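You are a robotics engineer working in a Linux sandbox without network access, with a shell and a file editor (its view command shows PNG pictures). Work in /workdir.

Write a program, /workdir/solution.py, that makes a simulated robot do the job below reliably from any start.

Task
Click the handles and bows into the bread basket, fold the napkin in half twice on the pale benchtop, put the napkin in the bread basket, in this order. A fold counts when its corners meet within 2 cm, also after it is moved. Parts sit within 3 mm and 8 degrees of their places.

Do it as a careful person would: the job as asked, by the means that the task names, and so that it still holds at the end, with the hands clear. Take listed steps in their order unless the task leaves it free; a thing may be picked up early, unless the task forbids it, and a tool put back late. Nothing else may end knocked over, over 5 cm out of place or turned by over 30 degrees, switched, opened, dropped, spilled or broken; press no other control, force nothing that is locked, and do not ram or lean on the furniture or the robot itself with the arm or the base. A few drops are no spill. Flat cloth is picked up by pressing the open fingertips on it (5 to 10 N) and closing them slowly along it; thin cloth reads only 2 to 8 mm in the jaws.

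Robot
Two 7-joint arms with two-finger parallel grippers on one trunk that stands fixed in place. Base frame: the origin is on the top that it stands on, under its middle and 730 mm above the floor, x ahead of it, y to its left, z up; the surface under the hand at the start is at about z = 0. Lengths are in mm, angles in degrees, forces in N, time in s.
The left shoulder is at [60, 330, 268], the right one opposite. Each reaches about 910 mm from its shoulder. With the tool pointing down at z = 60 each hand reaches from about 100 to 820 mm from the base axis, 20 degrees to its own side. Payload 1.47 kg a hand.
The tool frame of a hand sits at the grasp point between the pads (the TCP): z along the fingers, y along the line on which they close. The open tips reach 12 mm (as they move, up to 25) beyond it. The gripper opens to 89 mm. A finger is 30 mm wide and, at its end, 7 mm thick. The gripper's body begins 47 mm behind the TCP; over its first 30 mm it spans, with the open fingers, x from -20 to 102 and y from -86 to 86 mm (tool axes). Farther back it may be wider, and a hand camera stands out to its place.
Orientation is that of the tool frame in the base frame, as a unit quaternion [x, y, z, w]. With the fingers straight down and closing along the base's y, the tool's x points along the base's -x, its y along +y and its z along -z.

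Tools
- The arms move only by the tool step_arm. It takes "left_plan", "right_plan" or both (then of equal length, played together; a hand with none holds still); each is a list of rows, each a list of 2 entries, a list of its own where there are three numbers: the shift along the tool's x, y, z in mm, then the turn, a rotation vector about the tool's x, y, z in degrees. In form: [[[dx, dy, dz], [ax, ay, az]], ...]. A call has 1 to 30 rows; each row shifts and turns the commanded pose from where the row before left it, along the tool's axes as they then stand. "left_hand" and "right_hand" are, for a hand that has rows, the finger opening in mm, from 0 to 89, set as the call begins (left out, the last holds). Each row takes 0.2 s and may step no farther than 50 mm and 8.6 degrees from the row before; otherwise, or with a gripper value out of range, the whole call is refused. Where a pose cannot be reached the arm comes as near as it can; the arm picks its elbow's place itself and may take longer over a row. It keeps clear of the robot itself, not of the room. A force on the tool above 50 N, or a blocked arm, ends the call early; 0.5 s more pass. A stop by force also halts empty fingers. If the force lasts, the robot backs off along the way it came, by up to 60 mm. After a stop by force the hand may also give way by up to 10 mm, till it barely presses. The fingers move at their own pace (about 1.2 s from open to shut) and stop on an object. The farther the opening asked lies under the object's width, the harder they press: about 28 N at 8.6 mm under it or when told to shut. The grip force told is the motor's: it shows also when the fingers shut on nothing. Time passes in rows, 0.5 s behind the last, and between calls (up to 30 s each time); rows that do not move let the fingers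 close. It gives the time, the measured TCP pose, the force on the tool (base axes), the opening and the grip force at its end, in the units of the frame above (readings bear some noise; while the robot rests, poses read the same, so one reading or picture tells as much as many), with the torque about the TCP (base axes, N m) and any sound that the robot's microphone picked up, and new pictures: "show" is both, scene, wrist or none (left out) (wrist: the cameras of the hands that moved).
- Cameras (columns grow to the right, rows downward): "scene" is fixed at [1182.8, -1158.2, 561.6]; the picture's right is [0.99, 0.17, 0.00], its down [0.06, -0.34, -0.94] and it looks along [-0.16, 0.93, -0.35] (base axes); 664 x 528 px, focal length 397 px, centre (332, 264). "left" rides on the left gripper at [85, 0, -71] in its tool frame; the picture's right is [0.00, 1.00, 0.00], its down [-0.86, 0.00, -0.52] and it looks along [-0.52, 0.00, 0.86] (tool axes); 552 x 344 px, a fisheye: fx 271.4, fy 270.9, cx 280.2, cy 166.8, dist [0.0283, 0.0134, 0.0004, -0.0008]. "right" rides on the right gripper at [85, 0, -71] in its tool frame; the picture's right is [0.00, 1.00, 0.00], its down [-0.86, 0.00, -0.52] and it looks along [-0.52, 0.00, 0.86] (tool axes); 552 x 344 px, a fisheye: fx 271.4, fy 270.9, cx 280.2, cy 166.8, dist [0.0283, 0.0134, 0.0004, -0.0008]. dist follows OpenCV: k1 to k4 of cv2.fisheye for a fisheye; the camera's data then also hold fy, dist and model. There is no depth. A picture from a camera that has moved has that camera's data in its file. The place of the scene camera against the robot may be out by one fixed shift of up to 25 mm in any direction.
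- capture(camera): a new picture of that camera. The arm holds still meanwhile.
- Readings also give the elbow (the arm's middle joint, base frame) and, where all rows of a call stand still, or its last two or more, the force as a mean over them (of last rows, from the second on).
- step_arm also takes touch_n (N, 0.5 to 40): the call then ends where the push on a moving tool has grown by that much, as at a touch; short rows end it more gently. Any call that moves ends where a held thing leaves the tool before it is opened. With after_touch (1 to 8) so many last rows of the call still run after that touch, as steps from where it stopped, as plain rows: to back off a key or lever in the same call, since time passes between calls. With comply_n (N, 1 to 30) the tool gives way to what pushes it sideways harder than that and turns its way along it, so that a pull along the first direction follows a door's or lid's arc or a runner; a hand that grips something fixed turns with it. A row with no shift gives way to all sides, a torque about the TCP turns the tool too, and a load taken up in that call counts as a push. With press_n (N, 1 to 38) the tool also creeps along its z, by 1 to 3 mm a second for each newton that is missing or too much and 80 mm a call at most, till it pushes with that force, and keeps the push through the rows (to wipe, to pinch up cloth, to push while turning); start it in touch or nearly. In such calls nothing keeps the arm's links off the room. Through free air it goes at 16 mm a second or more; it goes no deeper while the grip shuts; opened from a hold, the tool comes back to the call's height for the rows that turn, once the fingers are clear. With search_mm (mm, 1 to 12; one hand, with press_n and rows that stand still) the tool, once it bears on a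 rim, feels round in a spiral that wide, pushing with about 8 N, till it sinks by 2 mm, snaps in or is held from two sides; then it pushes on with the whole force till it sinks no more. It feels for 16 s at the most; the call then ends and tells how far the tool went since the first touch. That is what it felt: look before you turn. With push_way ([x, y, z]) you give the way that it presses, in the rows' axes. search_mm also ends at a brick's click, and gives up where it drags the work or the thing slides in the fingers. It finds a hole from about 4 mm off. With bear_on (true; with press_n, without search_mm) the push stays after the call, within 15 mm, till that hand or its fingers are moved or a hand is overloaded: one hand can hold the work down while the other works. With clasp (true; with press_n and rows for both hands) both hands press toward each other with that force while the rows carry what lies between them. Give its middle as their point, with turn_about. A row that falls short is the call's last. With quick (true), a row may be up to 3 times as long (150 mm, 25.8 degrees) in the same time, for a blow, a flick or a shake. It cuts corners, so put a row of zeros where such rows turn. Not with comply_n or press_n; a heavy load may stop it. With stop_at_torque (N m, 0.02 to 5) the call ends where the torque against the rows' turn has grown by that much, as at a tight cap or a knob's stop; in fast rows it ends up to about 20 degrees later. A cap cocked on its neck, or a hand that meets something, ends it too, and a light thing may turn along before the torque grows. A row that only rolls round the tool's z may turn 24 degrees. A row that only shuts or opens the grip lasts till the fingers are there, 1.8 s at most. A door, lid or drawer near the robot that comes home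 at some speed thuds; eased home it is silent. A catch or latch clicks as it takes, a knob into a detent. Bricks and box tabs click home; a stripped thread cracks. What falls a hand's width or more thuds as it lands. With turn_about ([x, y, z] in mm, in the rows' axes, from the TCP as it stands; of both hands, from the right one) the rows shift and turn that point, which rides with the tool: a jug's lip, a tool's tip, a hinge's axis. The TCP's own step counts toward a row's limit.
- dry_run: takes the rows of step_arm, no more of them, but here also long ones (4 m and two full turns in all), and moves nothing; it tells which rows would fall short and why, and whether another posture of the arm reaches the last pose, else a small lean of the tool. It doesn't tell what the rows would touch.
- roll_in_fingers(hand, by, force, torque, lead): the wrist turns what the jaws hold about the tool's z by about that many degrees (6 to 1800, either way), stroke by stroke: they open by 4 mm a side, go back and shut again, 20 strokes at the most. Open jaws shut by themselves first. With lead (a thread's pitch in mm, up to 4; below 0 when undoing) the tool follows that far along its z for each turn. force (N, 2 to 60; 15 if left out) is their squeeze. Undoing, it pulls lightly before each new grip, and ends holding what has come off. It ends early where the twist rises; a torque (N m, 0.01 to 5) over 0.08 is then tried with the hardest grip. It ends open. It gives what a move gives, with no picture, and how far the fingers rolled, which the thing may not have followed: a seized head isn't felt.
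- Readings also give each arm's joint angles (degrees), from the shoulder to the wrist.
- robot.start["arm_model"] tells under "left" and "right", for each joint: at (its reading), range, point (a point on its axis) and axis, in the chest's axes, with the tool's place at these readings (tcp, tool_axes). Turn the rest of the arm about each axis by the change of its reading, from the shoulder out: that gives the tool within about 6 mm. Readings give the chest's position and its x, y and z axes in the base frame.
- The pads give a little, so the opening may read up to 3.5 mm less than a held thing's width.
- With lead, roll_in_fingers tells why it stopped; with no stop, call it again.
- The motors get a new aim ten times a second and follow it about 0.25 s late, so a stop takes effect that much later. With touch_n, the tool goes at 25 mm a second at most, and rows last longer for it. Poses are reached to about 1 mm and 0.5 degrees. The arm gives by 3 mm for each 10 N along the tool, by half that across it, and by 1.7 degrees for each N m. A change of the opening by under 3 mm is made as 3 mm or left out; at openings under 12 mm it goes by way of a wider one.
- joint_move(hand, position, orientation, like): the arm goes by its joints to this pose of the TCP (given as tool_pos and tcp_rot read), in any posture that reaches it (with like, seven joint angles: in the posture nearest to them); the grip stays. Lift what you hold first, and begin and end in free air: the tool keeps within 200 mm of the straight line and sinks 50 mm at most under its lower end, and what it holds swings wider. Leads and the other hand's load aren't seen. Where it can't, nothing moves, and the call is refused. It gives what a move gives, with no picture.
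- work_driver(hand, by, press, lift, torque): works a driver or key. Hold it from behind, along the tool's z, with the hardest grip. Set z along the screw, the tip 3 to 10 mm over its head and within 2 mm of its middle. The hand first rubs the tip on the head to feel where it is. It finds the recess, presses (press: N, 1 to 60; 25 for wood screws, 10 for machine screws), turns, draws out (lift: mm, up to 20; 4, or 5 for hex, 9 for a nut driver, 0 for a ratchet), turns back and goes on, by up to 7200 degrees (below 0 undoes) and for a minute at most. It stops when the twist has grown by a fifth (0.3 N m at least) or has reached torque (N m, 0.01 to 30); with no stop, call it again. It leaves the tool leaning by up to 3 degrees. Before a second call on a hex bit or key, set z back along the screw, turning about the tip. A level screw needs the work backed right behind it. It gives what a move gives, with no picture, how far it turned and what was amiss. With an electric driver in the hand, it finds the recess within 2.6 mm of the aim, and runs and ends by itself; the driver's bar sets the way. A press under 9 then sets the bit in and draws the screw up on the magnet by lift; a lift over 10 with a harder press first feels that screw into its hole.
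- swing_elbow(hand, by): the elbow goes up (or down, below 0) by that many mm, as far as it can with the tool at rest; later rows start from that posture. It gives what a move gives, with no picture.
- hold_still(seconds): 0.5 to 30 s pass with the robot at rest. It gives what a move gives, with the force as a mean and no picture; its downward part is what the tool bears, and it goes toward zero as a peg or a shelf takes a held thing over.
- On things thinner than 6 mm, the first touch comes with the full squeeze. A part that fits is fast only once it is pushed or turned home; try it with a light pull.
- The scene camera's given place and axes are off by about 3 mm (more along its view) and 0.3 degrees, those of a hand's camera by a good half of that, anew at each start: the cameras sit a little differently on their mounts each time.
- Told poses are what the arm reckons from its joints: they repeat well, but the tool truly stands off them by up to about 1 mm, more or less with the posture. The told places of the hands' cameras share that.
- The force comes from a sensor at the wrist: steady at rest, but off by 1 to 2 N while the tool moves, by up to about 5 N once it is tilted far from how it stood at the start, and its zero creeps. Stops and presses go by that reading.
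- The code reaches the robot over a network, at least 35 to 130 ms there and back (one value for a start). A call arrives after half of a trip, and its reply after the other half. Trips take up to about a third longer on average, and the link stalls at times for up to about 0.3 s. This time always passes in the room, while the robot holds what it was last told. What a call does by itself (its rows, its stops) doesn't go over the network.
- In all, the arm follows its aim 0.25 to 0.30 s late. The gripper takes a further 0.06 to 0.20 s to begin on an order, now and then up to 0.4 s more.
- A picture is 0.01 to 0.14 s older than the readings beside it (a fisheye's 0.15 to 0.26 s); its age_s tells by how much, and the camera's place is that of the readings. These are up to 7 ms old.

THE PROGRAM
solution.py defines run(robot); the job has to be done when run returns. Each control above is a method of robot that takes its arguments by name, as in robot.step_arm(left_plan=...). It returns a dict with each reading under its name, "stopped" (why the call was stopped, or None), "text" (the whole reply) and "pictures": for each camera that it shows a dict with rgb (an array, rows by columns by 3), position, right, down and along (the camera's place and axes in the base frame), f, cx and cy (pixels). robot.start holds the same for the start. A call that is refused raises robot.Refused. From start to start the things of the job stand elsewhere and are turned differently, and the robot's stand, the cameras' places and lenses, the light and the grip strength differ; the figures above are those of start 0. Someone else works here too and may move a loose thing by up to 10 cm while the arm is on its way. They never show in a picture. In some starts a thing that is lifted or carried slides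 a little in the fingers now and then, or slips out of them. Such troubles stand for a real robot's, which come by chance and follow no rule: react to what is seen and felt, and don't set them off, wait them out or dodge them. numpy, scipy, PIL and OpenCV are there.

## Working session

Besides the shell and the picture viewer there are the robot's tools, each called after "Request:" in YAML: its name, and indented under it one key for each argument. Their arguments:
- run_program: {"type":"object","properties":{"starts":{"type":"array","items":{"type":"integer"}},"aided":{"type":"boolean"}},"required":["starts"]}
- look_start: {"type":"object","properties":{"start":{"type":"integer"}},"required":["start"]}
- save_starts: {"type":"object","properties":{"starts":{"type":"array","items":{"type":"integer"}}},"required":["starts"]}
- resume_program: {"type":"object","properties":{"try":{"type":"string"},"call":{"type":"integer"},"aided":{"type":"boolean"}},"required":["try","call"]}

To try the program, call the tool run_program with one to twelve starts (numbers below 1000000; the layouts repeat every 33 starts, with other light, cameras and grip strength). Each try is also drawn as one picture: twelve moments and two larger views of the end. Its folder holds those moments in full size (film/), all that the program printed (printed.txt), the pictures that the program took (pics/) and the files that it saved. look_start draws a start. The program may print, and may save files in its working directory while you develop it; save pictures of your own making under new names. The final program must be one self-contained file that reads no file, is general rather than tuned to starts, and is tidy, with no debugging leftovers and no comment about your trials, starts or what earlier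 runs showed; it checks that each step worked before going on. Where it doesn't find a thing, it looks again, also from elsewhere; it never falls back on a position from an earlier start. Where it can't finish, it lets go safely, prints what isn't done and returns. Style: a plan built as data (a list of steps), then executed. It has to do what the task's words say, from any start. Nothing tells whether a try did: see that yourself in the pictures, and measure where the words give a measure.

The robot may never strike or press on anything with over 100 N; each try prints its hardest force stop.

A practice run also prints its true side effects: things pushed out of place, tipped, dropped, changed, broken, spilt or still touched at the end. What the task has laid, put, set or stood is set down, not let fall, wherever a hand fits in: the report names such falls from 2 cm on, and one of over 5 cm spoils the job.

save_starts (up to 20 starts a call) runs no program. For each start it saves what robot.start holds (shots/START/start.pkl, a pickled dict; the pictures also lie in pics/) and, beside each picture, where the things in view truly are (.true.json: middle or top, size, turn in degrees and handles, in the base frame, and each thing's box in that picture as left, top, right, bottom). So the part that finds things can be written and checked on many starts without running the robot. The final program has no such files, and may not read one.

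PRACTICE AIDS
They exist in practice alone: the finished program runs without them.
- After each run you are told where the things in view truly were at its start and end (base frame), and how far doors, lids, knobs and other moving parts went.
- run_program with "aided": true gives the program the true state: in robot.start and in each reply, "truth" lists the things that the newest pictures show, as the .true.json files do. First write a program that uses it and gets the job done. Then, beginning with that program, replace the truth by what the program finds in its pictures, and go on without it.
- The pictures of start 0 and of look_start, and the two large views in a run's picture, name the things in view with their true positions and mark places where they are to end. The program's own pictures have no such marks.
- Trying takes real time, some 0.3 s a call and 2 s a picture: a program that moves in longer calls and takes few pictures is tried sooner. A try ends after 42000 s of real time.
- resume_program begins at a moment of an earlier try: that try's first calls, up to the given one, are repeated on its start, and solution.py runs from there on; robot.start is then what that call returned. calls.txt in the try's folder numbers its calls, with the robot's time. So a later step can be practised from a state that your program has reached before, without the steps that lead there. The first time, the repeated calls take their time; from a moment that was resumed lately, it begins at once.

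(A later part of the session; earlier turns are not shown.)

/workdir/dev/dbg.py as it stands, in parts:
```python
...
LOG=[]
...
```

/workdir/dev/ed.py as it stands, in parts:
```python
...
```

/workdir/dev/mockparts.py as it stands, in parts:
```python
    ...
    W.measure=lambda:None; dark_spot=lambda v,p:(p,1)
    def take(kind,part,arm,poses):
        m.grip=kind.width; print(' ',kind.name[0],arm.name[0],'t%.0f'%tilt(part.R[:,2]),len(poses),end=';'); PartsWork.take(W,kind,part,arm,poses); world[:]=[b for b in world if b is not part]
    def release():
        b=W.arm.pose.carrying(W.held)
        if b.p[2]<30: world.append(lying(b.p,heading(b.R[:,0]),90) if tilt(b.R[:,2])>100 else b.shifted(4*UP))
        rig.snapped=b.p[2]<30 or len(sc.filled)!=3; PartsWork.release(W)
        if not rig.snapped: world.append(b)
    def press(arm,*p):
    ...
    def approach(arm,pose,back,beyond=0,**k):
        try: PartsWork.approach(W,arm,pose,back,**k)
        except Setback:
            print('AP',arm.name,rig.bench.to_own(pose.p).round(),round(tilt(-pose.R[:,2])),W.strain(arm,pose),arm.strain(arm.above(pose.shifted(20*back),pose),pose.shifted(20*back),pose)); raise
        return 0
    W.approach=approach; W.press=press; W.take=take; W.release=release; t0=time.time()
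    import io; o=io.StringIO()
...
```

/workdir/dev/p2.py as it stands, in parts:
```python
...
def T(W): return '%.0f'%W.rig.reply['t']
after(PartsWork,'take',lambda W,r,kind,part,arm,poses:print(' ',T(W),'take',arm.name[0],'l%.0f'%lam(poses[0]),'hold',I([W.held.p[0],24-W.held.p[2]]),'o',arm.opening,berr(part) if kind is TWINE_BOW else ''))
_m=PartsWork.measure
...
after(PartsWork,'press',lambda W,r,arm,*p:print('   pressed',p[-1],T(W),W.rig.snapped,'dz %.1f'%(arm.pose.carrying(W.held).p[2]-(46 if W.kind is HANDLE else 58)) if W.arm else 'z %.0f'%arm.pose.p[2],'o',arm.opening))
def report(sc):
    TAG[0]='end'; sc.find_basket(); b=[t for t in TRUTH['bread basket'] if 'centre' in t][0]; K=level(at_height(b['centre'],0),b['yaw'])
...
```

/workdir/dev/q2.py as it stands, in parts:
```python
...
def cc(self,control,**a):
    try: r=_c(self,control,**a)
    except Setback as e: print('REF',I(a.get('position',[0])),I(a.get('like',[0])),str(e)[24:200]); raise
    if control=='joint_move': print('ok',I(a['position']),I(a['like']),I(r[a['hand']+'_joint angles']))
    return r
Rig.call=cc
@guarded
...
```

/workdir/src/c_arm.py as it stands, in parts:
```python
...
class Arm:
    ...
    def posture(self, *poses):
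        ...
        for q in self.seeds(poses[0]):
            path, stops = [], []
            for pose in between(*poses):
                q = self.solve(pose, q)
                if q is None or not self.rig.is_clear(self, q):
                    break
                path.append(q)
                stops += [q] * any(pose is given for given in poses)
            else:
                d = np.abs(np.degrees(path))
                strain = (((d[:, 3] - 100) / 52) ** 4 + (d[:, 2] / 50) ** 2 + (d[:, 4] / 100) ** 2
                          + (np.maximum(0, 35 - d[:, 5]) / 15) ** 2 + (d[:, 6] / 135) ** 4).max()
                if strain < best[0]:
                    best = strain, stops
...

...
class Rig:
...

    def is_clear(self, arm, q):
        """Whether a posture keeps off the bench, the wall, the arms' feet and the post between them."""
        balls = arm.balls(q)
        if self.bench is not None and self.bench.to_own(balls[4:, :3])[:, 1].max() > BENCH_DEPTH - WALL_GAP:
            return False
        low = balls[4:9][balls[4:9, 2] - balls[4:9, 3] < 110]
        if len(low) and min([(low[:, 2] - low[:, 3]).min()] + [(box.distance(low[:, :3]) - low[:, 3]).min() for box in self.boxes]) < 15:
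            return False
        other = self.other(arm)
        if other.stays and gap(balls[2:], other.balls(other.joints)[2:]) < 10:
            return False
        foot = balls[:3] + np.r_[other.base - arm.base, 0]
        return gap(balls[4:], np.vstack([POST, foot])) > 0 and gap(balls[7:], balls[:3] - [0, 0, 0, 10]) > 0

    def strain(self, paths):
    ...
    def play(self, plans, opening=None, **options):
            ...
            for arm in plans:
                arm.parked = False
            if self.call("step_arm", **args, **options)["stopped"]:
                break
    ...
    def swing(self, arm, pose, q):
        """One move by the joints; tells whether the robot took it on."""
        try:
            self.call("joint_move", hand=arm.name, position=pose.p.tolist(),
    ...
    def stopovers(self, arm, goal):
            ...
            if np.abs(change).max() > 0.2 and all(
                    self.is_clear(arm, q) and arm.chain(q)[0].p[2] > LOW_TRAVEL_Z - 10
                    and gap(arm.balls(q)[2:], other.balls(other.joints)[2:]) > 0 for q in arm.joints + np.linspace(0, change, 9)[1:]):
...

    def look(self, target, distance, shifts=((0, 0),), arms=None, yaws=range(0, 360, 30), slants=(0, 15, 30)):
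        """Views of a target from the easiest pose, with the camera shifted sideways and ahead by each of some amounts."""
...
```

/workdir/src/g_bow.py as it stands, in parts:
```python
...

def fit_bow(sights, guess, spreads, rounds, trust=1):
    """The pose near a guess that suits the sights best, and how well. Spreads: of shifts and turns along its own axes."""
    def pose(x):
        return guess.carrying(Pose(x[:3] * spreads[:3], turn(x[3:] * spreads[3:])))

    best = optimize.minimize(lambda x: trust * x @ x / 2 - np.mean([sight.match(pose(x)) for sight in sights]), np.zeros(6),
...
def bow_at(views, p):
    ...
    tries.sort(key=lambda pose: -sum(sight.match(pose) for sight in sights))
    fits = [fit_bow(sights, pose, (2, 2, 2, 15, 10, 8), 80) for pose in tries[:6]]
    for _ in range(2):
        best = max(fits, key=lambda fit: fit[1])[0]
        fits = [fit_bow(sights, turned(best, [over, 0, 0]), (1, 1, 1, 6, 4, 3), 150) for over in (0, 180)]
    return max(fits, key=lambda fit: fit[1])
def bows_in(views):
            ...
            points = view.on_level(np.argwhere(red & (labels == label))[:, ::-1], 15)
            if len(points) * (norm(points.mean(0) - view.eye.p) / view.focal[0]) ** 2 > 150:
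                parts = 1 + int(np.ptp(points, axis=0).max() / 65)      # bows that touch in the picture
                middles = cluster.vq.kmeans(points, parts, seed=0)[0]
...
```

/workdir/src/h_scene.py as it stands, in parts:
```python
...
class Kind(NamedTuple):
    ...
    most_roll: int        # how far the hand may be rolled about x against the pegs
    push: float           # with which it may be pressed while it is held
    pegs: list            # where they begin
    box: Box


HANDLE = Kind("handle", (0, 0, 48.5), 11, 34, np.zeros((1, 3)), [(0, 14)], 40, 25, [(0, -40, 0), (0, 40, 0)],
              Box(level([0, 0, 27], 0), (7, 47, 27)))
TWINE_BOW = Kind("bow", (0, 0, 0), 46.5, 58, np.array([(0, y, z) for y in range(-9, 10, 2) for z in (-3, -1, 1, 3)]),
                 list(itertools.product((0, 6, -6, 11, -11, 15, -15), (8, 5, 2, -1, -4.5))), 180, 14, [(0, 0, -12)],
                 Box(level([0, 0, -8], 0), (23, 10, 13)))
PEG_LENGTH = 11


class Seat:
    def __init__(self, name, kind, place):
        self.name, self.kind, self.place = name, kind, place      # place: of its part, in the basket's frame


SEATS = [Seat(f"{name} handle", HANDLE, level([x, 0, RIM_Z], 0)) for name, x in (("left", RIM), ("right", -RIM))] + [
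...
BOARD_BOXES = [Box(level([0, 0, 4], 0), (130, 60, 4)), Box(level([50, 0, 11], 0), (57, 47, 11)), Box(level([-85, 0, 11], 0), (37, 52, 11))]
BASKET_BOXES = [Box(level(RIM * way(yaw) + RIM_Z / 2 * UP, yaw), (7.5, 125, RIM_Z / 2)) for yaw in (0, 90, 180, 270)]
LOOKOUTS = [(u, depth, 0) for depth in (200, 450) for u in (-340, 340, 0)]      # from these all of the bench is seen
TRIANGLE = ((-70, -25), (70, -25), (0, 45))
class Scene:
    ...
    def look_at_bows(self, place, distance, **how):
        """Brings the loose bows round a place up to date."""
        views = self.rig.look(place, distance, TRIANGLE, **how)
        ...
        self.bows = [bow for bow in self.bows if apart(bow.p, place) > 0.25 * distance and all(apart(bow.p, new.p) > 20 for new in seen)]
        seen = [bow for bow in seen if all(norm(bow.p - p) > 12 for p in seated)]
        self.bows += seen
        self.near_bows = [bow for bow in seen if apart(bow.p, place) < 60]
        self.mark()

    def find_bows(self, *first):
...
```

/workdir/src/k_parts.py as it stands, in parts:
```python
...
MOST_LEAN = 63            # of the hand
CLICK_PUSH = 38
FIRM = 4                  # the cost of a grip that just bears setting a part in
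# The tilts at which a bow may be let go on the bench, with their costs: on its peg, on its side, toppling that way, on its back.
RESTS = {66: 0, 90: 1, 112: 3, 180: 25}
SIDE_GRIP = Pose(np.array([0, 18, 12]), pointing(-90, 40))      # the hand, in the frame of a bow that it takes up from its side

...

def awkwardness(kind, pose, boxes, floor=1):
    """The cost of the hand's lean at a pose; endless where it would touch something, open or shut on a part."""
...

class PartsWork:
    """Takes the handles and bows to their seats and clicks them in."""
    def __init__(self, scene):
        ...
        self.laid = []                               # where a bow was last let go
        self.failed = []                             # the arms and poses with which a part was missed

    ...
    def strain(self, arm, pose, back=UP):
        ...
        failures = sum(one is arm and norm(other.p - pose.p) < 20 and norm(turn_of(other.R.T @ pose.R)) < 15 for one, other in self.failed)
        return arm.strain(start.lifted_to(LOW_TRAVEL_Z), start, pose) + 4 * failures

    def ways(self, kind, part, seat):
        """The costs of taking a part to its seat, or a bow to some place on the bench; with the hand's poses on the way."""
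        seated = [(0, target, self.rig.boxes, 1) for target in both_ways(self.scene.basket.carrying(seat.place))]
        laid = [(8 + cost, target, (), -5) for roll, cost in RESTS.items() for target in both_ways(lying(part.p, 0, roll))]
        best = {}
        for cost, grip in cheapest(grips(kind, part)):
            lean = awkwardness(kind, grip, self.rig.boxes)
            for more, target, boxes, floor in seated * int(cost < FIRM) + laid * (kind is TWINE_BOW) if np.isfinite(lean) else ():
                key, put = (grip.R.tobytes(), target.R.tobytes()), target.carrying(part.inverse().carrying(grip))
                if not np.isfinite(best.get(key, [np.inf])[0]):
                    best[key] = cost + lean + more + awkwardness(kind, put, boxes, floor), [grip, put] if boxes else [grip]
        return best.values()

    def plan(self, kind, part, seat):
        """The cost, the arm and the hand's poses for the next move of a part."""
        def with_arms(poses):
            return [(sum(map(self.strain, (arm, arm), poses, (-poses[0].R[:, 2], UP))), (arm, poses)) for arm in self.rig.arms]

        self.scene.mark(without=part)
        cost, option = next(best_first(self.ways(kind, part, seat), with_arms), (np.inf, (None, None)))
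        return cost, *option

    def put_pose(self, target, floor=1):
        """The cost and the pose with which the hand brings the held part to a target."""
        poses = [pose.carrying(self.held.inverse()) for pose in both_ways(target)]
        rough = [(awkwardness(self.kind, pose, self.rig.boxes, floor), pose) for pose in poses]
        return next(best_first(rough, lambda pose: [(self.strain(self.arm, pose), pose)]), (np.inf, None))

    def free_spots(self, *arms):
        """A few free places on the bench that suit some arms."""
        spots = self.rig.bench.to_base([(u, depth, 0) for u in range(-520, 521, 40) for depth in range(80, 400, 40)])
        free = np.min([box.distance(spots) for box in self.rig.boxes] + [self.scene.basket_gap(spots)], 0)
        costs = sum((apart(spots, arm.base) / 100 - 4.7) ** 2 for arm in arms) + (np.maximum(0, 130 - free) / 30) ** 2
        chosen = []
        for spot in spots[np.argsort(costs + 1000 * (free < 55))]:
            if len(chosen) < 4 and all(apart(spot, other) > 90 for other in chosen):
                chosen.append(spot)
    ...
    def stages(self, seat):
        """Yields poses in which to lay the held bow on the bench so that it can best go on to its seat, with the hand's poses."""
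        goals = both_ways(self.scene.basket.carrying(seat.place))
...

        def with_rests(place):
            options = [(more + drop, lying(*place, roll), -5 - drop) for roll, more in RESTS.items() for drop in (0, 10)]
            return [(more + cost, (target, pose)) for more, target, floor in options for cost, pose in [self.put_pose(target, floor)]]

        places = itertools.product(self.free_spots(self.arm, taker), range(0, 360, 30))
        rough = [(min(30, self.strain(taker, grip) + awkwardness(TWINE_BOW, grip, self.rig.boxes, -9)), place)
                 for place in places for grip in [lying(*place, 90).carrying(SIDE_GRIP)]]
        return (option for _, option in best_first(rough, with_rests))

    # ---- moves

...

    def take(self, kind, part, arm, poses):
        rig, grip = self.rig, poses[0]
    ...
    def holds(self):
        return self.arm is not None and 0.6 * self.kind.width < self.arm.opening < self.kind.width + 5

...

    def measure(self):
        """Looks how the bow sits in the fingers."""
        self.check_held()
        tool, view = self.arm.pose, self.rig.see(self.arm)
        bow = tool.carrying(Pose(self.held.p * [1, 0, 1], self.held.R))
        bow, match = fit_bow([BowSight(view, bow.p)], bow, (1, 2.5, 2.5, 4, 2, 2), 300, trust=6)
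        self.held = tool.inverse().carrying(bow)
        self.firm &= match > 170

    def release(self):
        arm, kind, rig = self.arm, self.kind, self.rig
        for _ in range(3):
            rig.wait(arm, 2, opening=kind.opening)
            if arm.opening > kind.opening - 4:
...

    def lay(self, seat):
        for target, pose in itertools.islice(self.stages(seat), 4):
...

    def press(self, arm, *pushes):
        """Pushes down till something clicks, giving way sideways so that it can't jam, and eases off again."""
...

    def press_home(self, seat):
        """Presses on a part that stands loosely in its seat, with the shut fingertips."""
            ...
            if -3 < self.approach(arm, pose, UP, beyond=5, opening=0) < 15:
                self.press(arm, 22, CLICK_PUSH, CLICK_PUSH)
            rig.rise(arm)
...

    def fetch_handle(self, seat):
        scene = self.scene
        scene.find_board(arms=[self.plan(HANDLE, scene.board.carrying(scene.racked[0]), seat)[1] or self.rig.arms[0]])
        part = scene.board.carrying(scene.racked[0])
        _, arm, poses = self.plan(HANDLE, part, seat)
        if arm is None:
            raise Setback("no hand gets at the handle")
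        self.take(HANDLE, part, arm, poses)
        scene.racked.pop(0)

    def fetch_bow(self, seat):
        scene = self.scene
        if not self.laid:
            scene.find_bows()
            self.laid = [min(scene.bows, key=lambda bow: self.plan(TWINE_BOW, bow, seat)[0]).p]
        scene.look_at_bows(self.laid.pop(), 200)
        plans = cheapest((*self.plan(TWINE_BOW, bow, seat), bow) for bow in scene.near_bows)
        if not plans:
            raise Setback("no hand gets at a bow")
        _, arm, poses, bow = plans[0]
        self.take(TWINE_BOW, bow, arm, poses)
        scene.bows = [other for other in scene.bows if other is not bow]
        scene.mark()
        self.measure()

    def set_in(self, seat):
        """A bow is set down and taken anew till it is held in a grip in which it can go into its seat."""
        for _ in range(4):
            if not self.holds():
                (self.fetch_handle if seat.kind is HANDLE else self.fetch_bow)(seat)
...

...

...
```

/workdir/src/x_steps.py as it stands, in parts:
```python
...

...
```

```bash
cd /workdir && cp src/k_parts.py dev/old_parts1.py && python3 - <<'E'
exec(open('dev/ed.py').read())
edit('src/g_bow.py',
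('''def fit_bow(sights, guess, spreads, rounds, trust=1):
    """The pose near a guess that suits the sights best, and how well. Spreads: of shifts and turns along its own axes."""
    def pose(x):
        return guess.carrying(Pose(x[:3] * spreads[:3], turn(x[3:] * spreads[3:])))
''','''def fit_bow(sights, guess, shifts, turns, rounds, trust=1):
    """The pose that suits the sights best, and how well, given a guess and the likely size of three shifts and of its own turns."""
    def pose(x):
        return turned(guess, x[3:] * turns).shifted(x[:3] @ shifts)
'''),
("fit_bow(sights, pose, (2, 2, 2, 15, 10, 8), 80)","fit_bow(sights, pose, 2 * np.eye(3), (15, 10, 8), 80)"),
("(1, 1, 1, 6, 4, 3), 150)","np.eye(3), (6, 4, 3), 150)"),
("            if len(points) * (norm(points.mean(0) - view.eye.p) / view.focal[0]) ** 2 > 150:\n",
 "            distance = norm(points.mean(0) - view.eye.p)\n            if distance < 700 and len(points) * (distance / view.focal[0]) ** 2 > 150:\n"),
("parts = 1 + int(np.ptp(points, axis=0).max() / 65) ","parts = min(3, 1 + int(np.ptp(points, axis=0).max() / 65)) "))
edit('src/c_arm.py',
("""                q = self.solve(pose, q)
                if q is None or not self.rig.is_clear(self, q):
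                    break
                path.append(q)
""","""                q = self.solve(pose, q)
                least = min(least, -np.inf if q is None else self.rig.leeway(self, q))
                if least < 0:
                    break
                path.append(q)
"""),("            path, stops = [], []\n","            path, stops, least = [], [], 45\n"),
("(d[:, 6] / 135) ** 4).max()\n","(d[:, 6] / 135) ** 4).max() + ((45 - least) / 15) ** 2\n"),
('''    def is_clear(self, arm, q):
        """Whether a posture keeps off the bench, the wall, the arms' feet and the post between them."""
''','''    def leeway(self, arm, q):
        """How far a posture keeps from the other arm's foot; below zero also where it would touch anything else."""
'''),
("WALL_GAP:\n            return False","WALL_GAP:\n            return -1"),("< 15:\n            return False","< 15:\n            return -1"),("< 10:\n            return False","< 10:\n            return -1"),
("""        foot = balls[:3] + np.r_[other.base - arm.base, 0]
        return gap(balls[4:], np.vstack([POST, foot])) > 0 and gap(balls[7:], balls[:3] - [0, 0, 0, 10]) > 0
""","""        if gap(balls[4:], POST) < 0 or gap(balls[7:], balls[:3]) < -10:
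            return -1
        return gap(balls[4:], balls[:3] + np.r_[other.base - arm.base, 0])
"""),("self.is_clear(arm, q) and arm.chain","self.leeway(arm, q) > 0 and arm.chain"))
edit('src/h_scene.py',
("""    push: float           # with which it may be pressed while it is held
    pegs: list            # where they begin
""","""    pegs: list            # where they begin
    doubt: tuple          # how far they may be off when it is held: along the rim and across it
"""),
("40, 25, [(0, -40, 0), (0, 40, 0)],","40, [(0, -40, 0), (0, 40, 0)], (9, 4.5),"),
("(0, 0, 0), 46.5, 58,","(0, 0, 0), BOW_LENGTH, 58,"),
("(8, 5, 2, -1, -4.5))), 180, 14, [(0, 0, -12)],","(8, 6.5, 5, 3.5, 2, 0, -2))), 180, [(0, 0, -12)], (3.5, 7),"),
("""BASKET_BOXES = [Box(level(RIM * way(yaw) + RIM_Z / 2 * UP, yaw), (7.5, 125, RIM_Z / 2)) for yaw in (0, 90, 180, 270)]
""","""BASKET_BOXES = [Box(level([0, 0, 0], 0), (125, 125, 4))] + [
    Box(level(RIM * way(yaw) + RIM_Z / 2 * UP, yaw), (7.5, 125, RIM_Z / 2)) for yaw in (0, 90, 180, 270)]
"""),
("""        self.name, self.kind, self.place = name, kind, place      # place: of its part, in the basket's frame
""","""        self.name, self.kind, self.place = name, kind, place      # place: of its part, in the basket's frame
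        self.across = way(0 if kind is HANDLE else 90)            # its rim, in the same frame
"""))
E
grep -n "is_clear" -r src dev/*.py | cut -c1-120; grep -n "fit_bow" src/*.py | cut -c1-100
```

```text
src/g_bow.py:48:def fit_bow(sights, guess, shifts, turns, rounds, trust=1):
src/g_bow.py:73:    fits = [fit_bow(sights, pose, 2 * np.eye(3), (15, 10, 8), 80) for pose in tries[
src/g_bow.py:76:        fits = [fit_bow(sights, turned(best, [over, 0, 0]), np.eye(3), (6, 4, 3), 15
src/k_parts.py:162:        bow, match = fit_bow([BowSight(view, bow.p)], bow, (1, 2.5, 2.5, 4, 2, 2)
```

```bash
cd /workdir && python3 - <<'E'
exec(open('dev/ed.py').read())
edit('src/h_scene.py',("PEG_LENGTH = 11\n","""BOW_STEM = TWINE_BOW._replace(grip=(0, 0, -8), width=12, opening=24, face=np.outer((-4, -2, 0, 2, 4), UP),
                              holds=list(itertools.product((0, 12, -12), (8, 5, 2, 0))))      # for a bow in a tight place
PEG_LENGTH = 11
"""))
s=open('src/k_parts.py').read()
def sub(a,b,new):
    global s
    i=s.index(a); j=s.index(b,i); s=s[:i]+new+s[j:]
sub("CLICK_PUSH = 38","SIDE_GRIP =","""FIRM = 4                  # the cost of a grip that just bears setting a part in
RESTS = {66: 0, 78: 0, 90: 1, 100: 6, 180: 30}      # the tilts at which a bow may be let go on the bench, with their costs
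""")
sub("def awkwardness","class PartsWork",'''def sinkage(kind, pose):
    """How much too low the hand is at a pose to keep off the bench, open or shut on a part."""
    points = np.vstack([hand_points(kind.opening), hand_points(kind.width)])
    return (np.where(points[:, 2] > 0, 0.5, 10) - pose.to_base(points)[:, 2]).max()


def awkwardness(kind, pose, boxes):
    """The cost of the hand's lean at a pose; endless where it would touch something, open or shut on a part."""
    lean = tilt(-pose.R[:, 2])
    if lean > MOST_LEAN or sinkage(kind, pose) > 0 or min(room(pose, opening, boxes) for opening in (kind.opening, kind.width)) < 1.2:
        return np.inf
    return (lean / 35) ** 2


def put_pose(kind, held, target, boxes):
    """The cost and the pose with which a hand brings a part to a target, or as close above it as the bench lets it."""
    pose = target.carrying(held.inverse())
    drop = max(0, sinkage(kind, pose) + 0.1)
    pose = pose.shifted(drop * UP)
    return (drop / 5) ** 2 + awkwardness(kind, pose, boxes) if drop < 14 else np.inf, pose


def grips(kind, part):
    """The poses in which a hand can close on a part, with costs that rise as less of it lies squarely on the pads."""
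    line = part.R[:, 0]
    if kind is HANDLE:
        askew = [(part.R @ turn([0, angle, 0])[:, 0], 2) for angle in (20, -20)]
    elif kind is BOW_STEM:
        askew = [(part.R @ way(angle), 0) for angle in range(30, 180, 30)]
    else:
        askew = [(at_height(line, 0), FIRM)] + [(turn([0, 0, angle]) @ line, FIRM + 2) for angle in (20, -20)]
    frames = [(part.R, 0)] + [(bending(line, other) @ part.R, more) for other, more in askew if unit(other) @ line < 0.99]
    tips = hand_points(kind.width)[:30]
    for (frame, more), flip, roll in itertools.product(frames, (0, 180), range(-kind.most_roll, kind.most_roll + 1, 10)):
        R = frame @ turn([0, 0, flip]) @ turn([roll, 0, 0]) @ pointing(90)
        across, _, along = (kind.face @ part.R.T @ R).T
        for aside, back in kind.holds if tilt(-R[:, 2]) < MOST_LEAN else ():
            share = np.mean((np.abs(across + aside) < 14) & (along < back - 1))
            pose = Pose(part.to_base(kind.grip) - R @ [aside, 0, tip_depth(kind.width) - back], R)
            if share > 0.25 and (kind is not BOW_STEM or part.to_own(pose.to_base(tips))[:, 2].max() < -4.5):
                yield more + 2 / share - 2 + (aside / 13) ** 4, pose


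def trial_spots(kind):
    """Shifts along and across the rim at which to try a part's pegs, the likeliest first."""
    grid = 2.2 * np.array([(i + j % 2 / 2, 0.87 * j) for i in range(-4, 5) for j in range(-4, 5)])
    return sorted((spot for spot in grid if norm(spot / kind.doubt) <= 1), key=lambda spot: norm(spot / kind.doubt))


''')
s=s.replace("        return arm.strain(start.lifted_to(LOW_TRAVEL_Z), start, pose) + 4 * failures","        return arm.strain(start.lifted_to(LOW_TRAVEL_Z), start, pose) + 4 * failures if failures < 3 else np.inf")
s=s.replace("# the arms and poses with which a part was missed","# the arms and poses with which a move went wrong")
sub("    def ways(","    def free_spots",'''    def ways(self, kind, part, seat):
        """The costs of taking a part to its seat, or a bow to some place on the bench; with the hand's poses on the way."""
        seated = [(0, target, self.rig.boxes) for target in both_ways(self.scene.basket.carrying(seat.place)) if kind is seat.kind]
        laid = [(8 + cost, target, ()) for roll, cost in RESTS.items() for target in both_ways(lying(part.p, 0, roll)) if kind is not HANDLE]
        best = {}
        for cost, grip in cheapest(grips(kind, part)):
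            lean, held = awkwardness(kind, grip, self.rig.boxes), grip.inverse().carrying(part)
            for more, target, boxes in seated * int(cost < FIRM) + laid if np.isfinite(lean) else ():
                key = grip.R.tobytes(), target.R.tobytes(), bool(boxes)
                if tilt(-target.R @ held.R[2]) < MOST_LEAN and cost + lean + more < best.get(key, [np.inf])[0]:
                    putting, put = put_pose(kind, held, target, boxes)
                    option = cost + lean + more + putting, [grip, put] if boxes else [grip]
                    best[key] = min(best.get(key, option), option, key=lambda option: option[0])
        return best.values()

    def plan(self, part, seat):
        """The cost of the next move of a part, and how it is held, by which arm and at which poses."""
        def with_arms(poses):
            return [(sum(map(self.strain, (arm, arm), poses, (-poses[0].R[:, 2], UP))), (arm, poses)) for arm in self.rig.arms]

        self.scene.mark(without=part)
        for more, kind in [(0, seat.kind)] + [(50, BOW_STEM)] * (seat.kind is TWINE_BOW):
            for cost, (arm, poses) in best_first(self.ways(kind, part, seat), with_arms):
                return cost + more, kind, arm, poses
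        return np.inf, None, None, None

    def put_pose(self, target):
        """The cost and the pose with which the hand brings the held part to a target."""
        rough = [put_pose(self.kind, self.held, pose, self.rig.boxes) for pose in both_ways(target)]
        return next(best_first(rough, lambda pose: [(self.strain(self.arm, pose), pose)]), (np.inf, None))

''')
sub("    def free_spots","        chosen = []",'''    def free_spots(self, *arms):
        """A few free places on the bench, well in from its edge, that suit some arms."""
        own = np.array([(u, depth, 0) for u in range(-520, 521, 40) for depth in range(80, 500, 40)])
        spots = self.rig.bench.to_base(own)
        free = np.min([box.distance(spots) for box in self.rig.boxes], 0)
        costs = sum((apart(spots, arm.base) / 100 - 4.7) ** 2 for arm in arms)
        costs += (np.maximum(0, 130 - free) / 30) ** 2 + (np.maximum(0, 220 - own[:, 1]) / 50) ** 2
''')
sub("        def with_rests","    # ---- moves",'''        def with_rests(place):
            return [(more + cost, (place[0], pose)) for roll, more in RESTS.items() for cost, pose in [self.put_pose(lying(*place, roll))]]

        places = itertools.product(self.free_spots(self.arm, taker), range(0, 360, 30))
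        rough = [(min(30, self.strain(taker, grip) + awkwardness(TWINE_BOW, grip, self.rig.boxes)), place)
                 for place in places for grip in [lying(*place, 90).carrying(SIDE_GRIP).shifted(12 * UP)]]
        return (option for _, option in best_first(rough, with_rests))

''')
s=s.replace('"""Yields poses in which to lay the held bow on the bench so that it can best go on to its seat, with the hand\'s poses."""','"""Yields places, with the hand\'s poses, at which to lay the held bow so that it can best go on to its seat."""')
s=s.replace("    def take(self, kind, part, arm, poses):","    def take(self, part, kind, arm, poses):")
s=s.replace("return self.arm is not None and 0.6 * self.kind.width < self.arm.opening < self.kind.width + 5","return self.arm is not None and 0.7 * self.kind.width < self.arm.opening < self.kind.width + 5")
sub("    def measure","    def release",'''    def measure(self):
        """Looks whether the bow has slid in the fingers; what the camera can tell is the part across its line of sight."""
        self.check_held()
        if self.kind is TWINE_BOW:
            tool, view = self.arm.pose, self.rig.see(self.arm)
            bow = tool.carrying(Pose(self.held.p * [1, 0, 1], self.held.R))
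            sight = unit(bow.p - view.eye.p)
            shifts = np.array([0.7 * sight, tool.R[:, 1], 4 * np.cross(sight, tool.R[:, 1])])
            bow, match = fit_bow([BowSight(view, bow.p, self.arm.opening)], bow, shifts, (2, 2, 2), 300, trust=6)
            self.held = tool.inverse().carrying(bow)
            self.firm &= match > 170

''')
sub("    def lay(","    def press(",'''    def lay(self, stages):
        """Sets what the hand holds down at the first of some places that it gets to."""
        for place, pose in itertools.islice(stages, 4):
            with contextlib.suppress(Setback):
                self.approach(self.arm, pose, UP, beyond=4)
                break
        else:
            raise Setback(f"there is no place to set the {self.kind.name} down")
        self.laid = [place] * (self.arm.opening > 2 and self.kind is not HANDLE)
        self.release()

    def seat_pose(self, seat):
        return self.put_pose(self.scene.basket.carrying(seat.place))[1] if self.firm else None

    def insert(self, seat):
        """Brings the held part over its seat as that stands now, and feels its pegs into the holes."""
        arm, pose = self.arm, self.seat_pose(seat)
        if pose is not None:
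            self.scene.find_seat(seat, arm, heading(pose.R[:, 1]) - 90)
            self.measure()
            pose = self.seat_pose(seat)
        if pose is None:
            raise Setback(f"the {arm.name} hand can't bring the {seat.name} to its seat")
        self.failed.append((arm, pose))
        self.rig.snapped = False
        across = self.scene.basket.R @ seat.across
        if not self.feel_in(pose, np.array([np.cross(UP, across), across])):
            self.firm = seat.kind is HANDLE
            raise Setback(f"the {seat.name} does not go into its holes")
        self.failed.pop()

    def feel_in(self, pose, axes):
        """Dabs the pegs on the rim, spot by spot, till they sink; tells whether they did."""
        rig, arm = self.rig, self.arm

        def sinks(spot):
            nonlocal rim
            hover = max(rim, pose.p[2] + PEG_LENGTH) + 2.5
            rig.glide(arm, arm.pose.lifted_to(hover), pose.shifted(spot @ axes).lifted_to(hover), stride=10)
            rig.glide(arm, arm.pose.lifted_to(rim - 7), stride=2, touch_n=4)
            self.check_held()
            rim = max(rim, arm.pose.p[2])
            return arm.pose.p[2] < rim - 5

        self.approach(arm, pose.shifted(6 * axes[0]), UP, beyond=6)      # beside the holes, to feel how high the rim is
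        self.check_held()
        rim = arm.pose.p[2]
        for spot in trial_spots(self.kind) if rim > pose.p[2] - 4 else ():
            beyond = spot + [0, 4.5 * np.sign(spot[1])]      # if they sink there too, they are past the rim's edge
            if rig.snapped or sinks(spot) and (abs(spot[1]) < 2.5 or not sinks(beyond) and sinks(spot)):
                return True
        return False

''')
sub("    def press_home","        scene.mark(without=part)\n        top",'''    def check_square(self, seat):
        """Makes sure that a bow stands straight in its hole, for once clicked it can't be turned; else it counts as loose."""
        scene, part = self.scene, self.scene.basket.carrying(seat.place)
        scene.filled.remove(seat)
        scene.look_at_bows(part.p, 200)
        bow = min(scene.near_bows, key=lambda bow: norm(bow.p - part.p), default=None)
        if bow is None or norm(bow.p - part.p) > 6 or abs(bow.R[:, 0] @ part.R[:, 1]) > 0.07 or tilt(bow.R[:, 2]) > 15:
            self.laid = [] if bow is None else [bow.p]
            raise Setback(f"the {seat.name} does not stand in line")
        scene.bows = [other for other in scene.bows if other is not bow]
        scene.filled.append(seat)

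    def press_home(self, seat):
        """Presses on a part that stands loosely in its seat, with the shut fingertips."""
        scene, rig = self.scene, self.rig
        scene.find_basket()
        if seat.kind is TWINE_BOW:
            self.check_square(seat)
        part = scene.basket.carrying(seat.place)
''')
s=s.replace("self.press(arm, 22, CLICK_PUSH, CLICK_PUSH)","self.press(arm, 22, 38, 38)")
sub("    def fetch_handle","    def click_in",'''    def fetch_handle(self, seat):
        scene = self.scene
        if not scene.racked:
            raise Setback("no handle is left on the board")
        scene.find_board(arms=[self.plan(scene.board.carrying(scene.racked[0]), seat)[2] or self.rig.arms[0]])
        part = scene.board.carrying(scene.racked[0])
        cost, *how = self.plan(part, seat)
        if not np.isfinite(cost):
            raise Setback("no hand gets at the handle")
        self.take(part, *how)
        scene.racked.pop(0)

    def fetch_bow(self, seat):
        scene = self.scene
        if not self.laid:
            scene.find_bows()
            self.laid = [min(scene.bows, key=lambda bow: self.plan(bow, seat)[0]).p]
        scene.look_at_bows(self.laid.pop(), 200)
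        plans = cheapest((*self.plan(bow, seat), bow) for bow in scene.near_bows)
        if not plans:
            raise Setback("no hand gets at a bow" if scene.near_bows else "the bow is not where it was")
        _, *how, bow = plans[0]
        self.take(bow, *how)
        scene.bows = [other for other in scene.bows if other is not bow]
        scene.mark()
        self.measure()

    def set_in(self, seat):
        """A bow is set down and taken anew till it is held in a grip in which it can go into its seat."""
        for _ in range(4):
            if not self.holds():
                (self.fetch_handle if seat.kind is HANDLE else self.fetch_bow)(seat)
            if seat.kind is HANDLE or self.seat_pose(seat) is not None:
                break
            self.lay(self.stages(seat))
        else:
            raise Setback(f"no grip is found for the {seat.name}")
        self.insert(seat)
        if seat.kind is HANDLE:
            self.press(self.arm, 25)
        self.release()
        self.scene.filled.append(seat)

''')
s=s[:s.index("    def back_off")]+'''    def let_go(self):
        """Sets down whatever is between the fingers, and takes the hands up."""
        arm = self.arm
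        if arm is not None and arm.opening > 2:
            self.lay((spot, arm.easiest(spot + 30 * UP, heading(spot - arm.base))) for spot in self.free_spots(arm))
        self.arm = None
        for arm in self.rig.arms:
            arm.hang = 0
            self.rig.rise(arm)

    def recover(self):
        """Goes on with a part that is still held well; else frees the hand and looks where the part went."""
        if self.holds():
            self.rig.rise(self.arm)
        else:
            lost = [at_height(self.arm.pose.p, 0)] if self.arm else []
            self.let_go()
            for place in lost:
                self.scene.look_at_bows(place, 320)


'''
open('src/k_parts.py','w').write(s)
edit('src/x_steps.py',("parts.back_off, tries=8","parts.recover, tries=10"))
edit('dev/mockparts.py',("def take(kind,part,arm,poses):","def take(part,kind,arm,poses):"),("PartsWork.take(W,kind,part,arm,poses)","PartsWork.take(W,part,kind,arm,poses)"),("print(' ',kind.name[0],arm.name[0],'t%.0f'%tilt(part.R[:,2]),len(poses),end=';')","print(' ',kind.name[0],arm.name[0],'t%.0f l%.0f'%(tilt(part.R[:,2]),tilt(-poses[0].R[:,2])*np.sign(-poses[0].R[2,0])),len(poses),end=';')"),
("        if b.p[2]<30: world.append(lying(b.p,heading(b.R[:,0]),90) if tilt(b.R[:,2])>100 else b.shifted(4*UP))\n        rig.snapped=b.p[2]<30 or len(sc.filled)!=3; PartsWork.release(W)\n        if not rig.snapped: world.append(b)",
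"        if b.p[2]<40: print('lay t%.0f z%.0f'%(tilt(b.R[:,2]),b.p[2]),rig.bench.to_own(b.p)[:2].round(),end=';'); world.append(lying(b.p,heading(np.cross(UP,b.R[:,2]))+180 if 0 else heading(b.R[:,0]),np.sign(b.R[2,1])*(180 if tilt(b.R[:,2])>110 else 90 if tilt(b.R[:,2])>80 else 66)))\n        elif W.kind is HANDLE: rig.snapped=True\n        else: world.append(sc.basket.carrying(SEATS[len(sc.filled)].place))\n        PartsWork.release(W)"),
("W.approach=approach;","W.feel_in=lambda pose,axes:approach(W.arm,pose,UP)==0; W.approach=approach;"))
E
(timeout 550 python3 dev/mockparts.py 0 4 2>&1 | cut -c1-500) & timeout 550 python3 dev/mockparts.py 20 18 2>&1 | cut -c1-500; wait
```

```text
  h r t0 l30 2;AP right [428. 221. 104.] 30 6.462613041105843 4.413061873656969 setback (click in the left handle): the right arm can't get there AP right [428. 221. 104.] 30 10.462613041105843 4.413061873656969 setback (click in the left handle): the right arm can't get there AP right [428. 221. 104.] 30 inf 4.413061873656969 setback (click in the left handle): the right arm can't get there setback (click in the left handle): the right hand can't bring the left handle to its seat setback (click
  h r t0 l0 2;   h r t0 l0 2;   b r t90 l-50 2;   b l t103 l25 1;lay t78 z11 [120. 320.];  b r t66 l-36 2;   b r t90 l20 1;lay t78 z11 [-520.  320.];  b r t66 l-36 2; 4 left 0 t 382 calls 230 cpu 19
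  h r t0 l20 2;   h r t0 l0 2;   b r t0 l20 2;setback (click in the left bow): no hand can look at [188. 310.  58.]   b l t49 l20 2;setback (click in the left bow): no hand can look at [188. 310.  58.]   b r t98 l13 1;lay t78 z11 [120. 200.];  b l t66 l-16 2;setback (click in the left bow): no hand can look at [188. 310.  58.] setback (click in the left bow): no hand can look at [188. 310.  58.] setback (click in the left bow): no hand can look at [188. 310.  58.] setback (click in the left bow)
  h r t0 l0 2;   h r t0 l0 2;   b l t90 l-20 1;lay t78 z11 [ 80. 160.];  b r t66 l-46 2;   b r t90 l-30 1;lay t78 z11 [-520.  360.];  b r t66 l-46 2;   b r t90 l20 1;lay t66 z14 [-520.  360.];  b r t66 l-46 2; 18 left 0 t 420 calls 251 cpu 23
```

```bash
cd /workdir && python3 - <<'E'
exec(open('dev/ed.py').read())
edit('src/h_scene.py',
('''        """Brings the loose bows round a place up to date."""''','''        """Brings the loose bows round a place up to date; gives the bows, loose or not, that are close to it."""'''),
("""        seen = [bow for bow in seen if all(norm(bow.p - p) > 12 for p in seated)]
        self.bows += seen
        self.near_bows = [bow for bow in seen if apart(bow.p, place) < 60]
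        self.mark()
""","""        self.bows += [bow for bow in seen if all(norm(bow.p - p) > 12 for p in seated)]
        self.mark()
        return [bow for bow in seen if apart(bow.p, place) < 60]
"""))
s=open('src/k_parts.py').read()
i=s.index("        scene.filled.remove(seat)\n        scene.look_at_bows"); j=s.index("    def press_home")
s=s[:i]+'''        if not any(norm(bow.p - part.p) < 6 and abs(bow.R[:, 0] @ part.R[:, 1]) < 0.07 and tilt(bow.R[:, 2]) < 15
                   for bow in scene.look_at_bows(part.p, 200)):
            scene.filled.remove(seat)
            self.laid = [part.p]
            raise Setback(f"the {seat.name} does not stand in line")

'''+s[j:]
open('src/k_parts.py','w').write(s)
edit('src/k_parts.py',("""        scene.look_at_bows(self.laid.pop(), 200)
        plans = cheapest((*self.plan(bow, seat), bow) for bow in scene.near_bows)
        if not plans:
            raise Setback("no hand gets at a bow" if scene.near_bows else "the bow is not where it was")
""","""        near = [bow for bow in scene.look_at_bows(self.laid.pop(), 200) if any(bow is loose for loose in scene.bows)]
        plans = cheapest((*self.plan(bow, seat), bow) for bow in near)
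        if not plans:
            raise Setback("no hand gets at the bow" if near else "the bow is not where it was")
"""))
edit('src/c_arm.py',("slants=(0, 15, 30)","slants=(0, 15, 30, 45)"),("        except Setback:\n            return False\n        return self.can_glide","        except Setback as e:\n            print('TT',e)\n            return False\n        return self.can_glide"))
E
(timeout 550 python3 dev/mockparts.py 0 2>&1 | cut -c1-300) & timeout 550 python3 dev/mockparts.py 20 2>&1 | cut -c1-500; wait
```

```text
  h r t0 l30 2;   h r t0 l0 2;   b r t52 l-34 2;   b r t90 l-50 2;   b r t180 l20 1;lay t100 z19 [-320.  360.];  b r t90 l-60 2; 0 left 0 t 348 calls 208 cpu 18
  h r t0 l20 2;   h r t0 l0 2;   b r t0 l20 2;   b r t49 l20 2;   b r t98 l-49 2; 20 left 0 t 317 calls 190 cpu 23
```

```bash
cd /workdir && python3 - <<'E'
exec(open('dev/ed.py').read())
edit('src/c_arm.py',("        except Setback as e:\n            print('TT',e)\n","        except Setback:\n"),
("""        other = self.other(arm)
        if min(gap(arm.balls(q)[2:], other.balls(other.joints)[2:]) for q in np.linspace(arm.joints, stops[0], 12)[1:]) < -10:
            raise Setback(f"the {other.name} arm is in the way")
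        arm.parked = False
""","""        arm.parked = False
"""),
('''        """One move by the joints; tells whether the robot took it on."""
''','''        """One move by the joints; tells whether the way was free and the robot took it on."""
        other = self.other(arm)
        if min(gap(arm.balls(step)[2:], other.balls(other.joints)[2:]) for step in np.linspace(arm.joints, q, 12)[1:]) < -10:
            return False
'''))
edit('src/k_parts.py',("100: 6,","100: 10,"))
s=open('dev/p2.py').read()
i=s.index("after(PartsWork,'take'"); j=s.index("def report")
s=s[:i]+'''after(PartsWork,'take',lambda W,r,part,kind,arm,poses:print(' ',T(W),'take',arm.name[0],'l%.0f'%lam(poses[0]),'hold',I([W.held.to_base(kind.grip)[0],24-W.held.to_base(kind.grip)[2]]),'o',arm.opening,berr(part) if kind is not HANDLE else '','firm'*W.firm))
_m=PartsWork.measure
def measure(W):
    h=W.held; TAG[0]='measure'; _m(W)
    if W.kind is TWINE_BOW: LOG[-1].update(prior=tuple(h),held=tuple(W.held)); print('   measure',F(W.held.p-h.p),berr(W.arm.pose.carrying(W.held)),'firm'*W.firm)
PartsWork.measure=measure
after(PartsWork,'approach',lambda W,r,arm,pose,back,**k:print('    approach l%.0f short %.1f'%(lam(pose),r),'t%.0f'%tilt(arm.pose.carrying(W.held).R[:,2]) if W.arm else '') if abs(r)>1.5 or 'beyond' in k else None)
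after(PartsWork,'lay',lambda W,r,st:print('   laid',W.laid and I(W.rig.bench.to_own(W.laid[0])[:2])))
_f=PartsWork.feel_in
def feel_in(W,pose,axes):
    g=W.rig.glide; Z=[]
    def glide(arm,*p,**k):
        r=g(arm,*p,**k)
        if k.get('touch_n')==4: Z.append(I((arm.pose.p-pose.p)@axes.T)+'%.1f'%(arm.pose.p[2]-pose.p[2]))
        return r
    W.rig.glide=glide
    try: return _f(W,pose,axes)
    finally: del W.rig.glide; print('   dabs',T(W),len(Z),' '.join(Z[:3]+Z[3:][-4:]),'o',W.arm.opening,'basket',err('bread basket',W.scene.basket))
PartsWork.feel_in=feel_in
after(PartsWork,'press',lambda W,r,arm,*p:print('   pressed',p[-1],T(W),W.rig.snapped,'dz %.1f'%(arm.pose.carrying(W.held).p[2]-46) if W.arm else 'z %.0f'%arm.pose.p[2]))
after(Scene,'look_at_bows',lambda S,r,place,d:print('   see',[berr(b) for b in r]) if d!=200 or place[2]>50 else None)
_sw=Rig.swing_to
def swing_to(R,arm,pose,*o):
    try: _sw(R,arm,pose,*o)
    except Setback as e: print('   sw',e,np.degrees(arm.joints).round().tolist()); raise
Rig.swing_to=swing_to
'''+s[j:]
open('dev/p2.py','w').write(s)
E
(timeout 550 python3 dev/mockparts.py 0 10 2>&1 | cut -c1-300) & timeout 550 python3 dev/mockparts.py 17 2>&1 | cut -c1-500; wait; ./mk.sh dev/dbg.py dev/plog.py dev/p2.py
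```

```text
  h l t0 l0 2;   h l t0 l10 2;   b l t0 l0 2;   b l t90 l-30 2;   b l t90 l-40 2; 17 left 0 t 307 calls 186 cpu 21
  h r t0 l30 2;   h r t0 l0 2;   b r t52 l-34 2;   b r t90 l-50 2;   b r t180 l30 1;lay t90 z24 [-320.  360.];  b r t90 l-60 2; 0 left 0 t 348 calls 208 cpu 17
  h r t0 l30 2;   h r t0 l0 2;   b r t1 l-1 2;   b r t180 l-60 1;lay t90 z23 [-320.  360.];  b r t90 l-50 2;   b r t180 l0 1;lay t180 z7 [-320.  360.];  b r t180 l30 1;lay t90 z20 [-320.  360.];  b r t90 l-60 2; 10 left 0 t 421 calls 250 cpu 20
```

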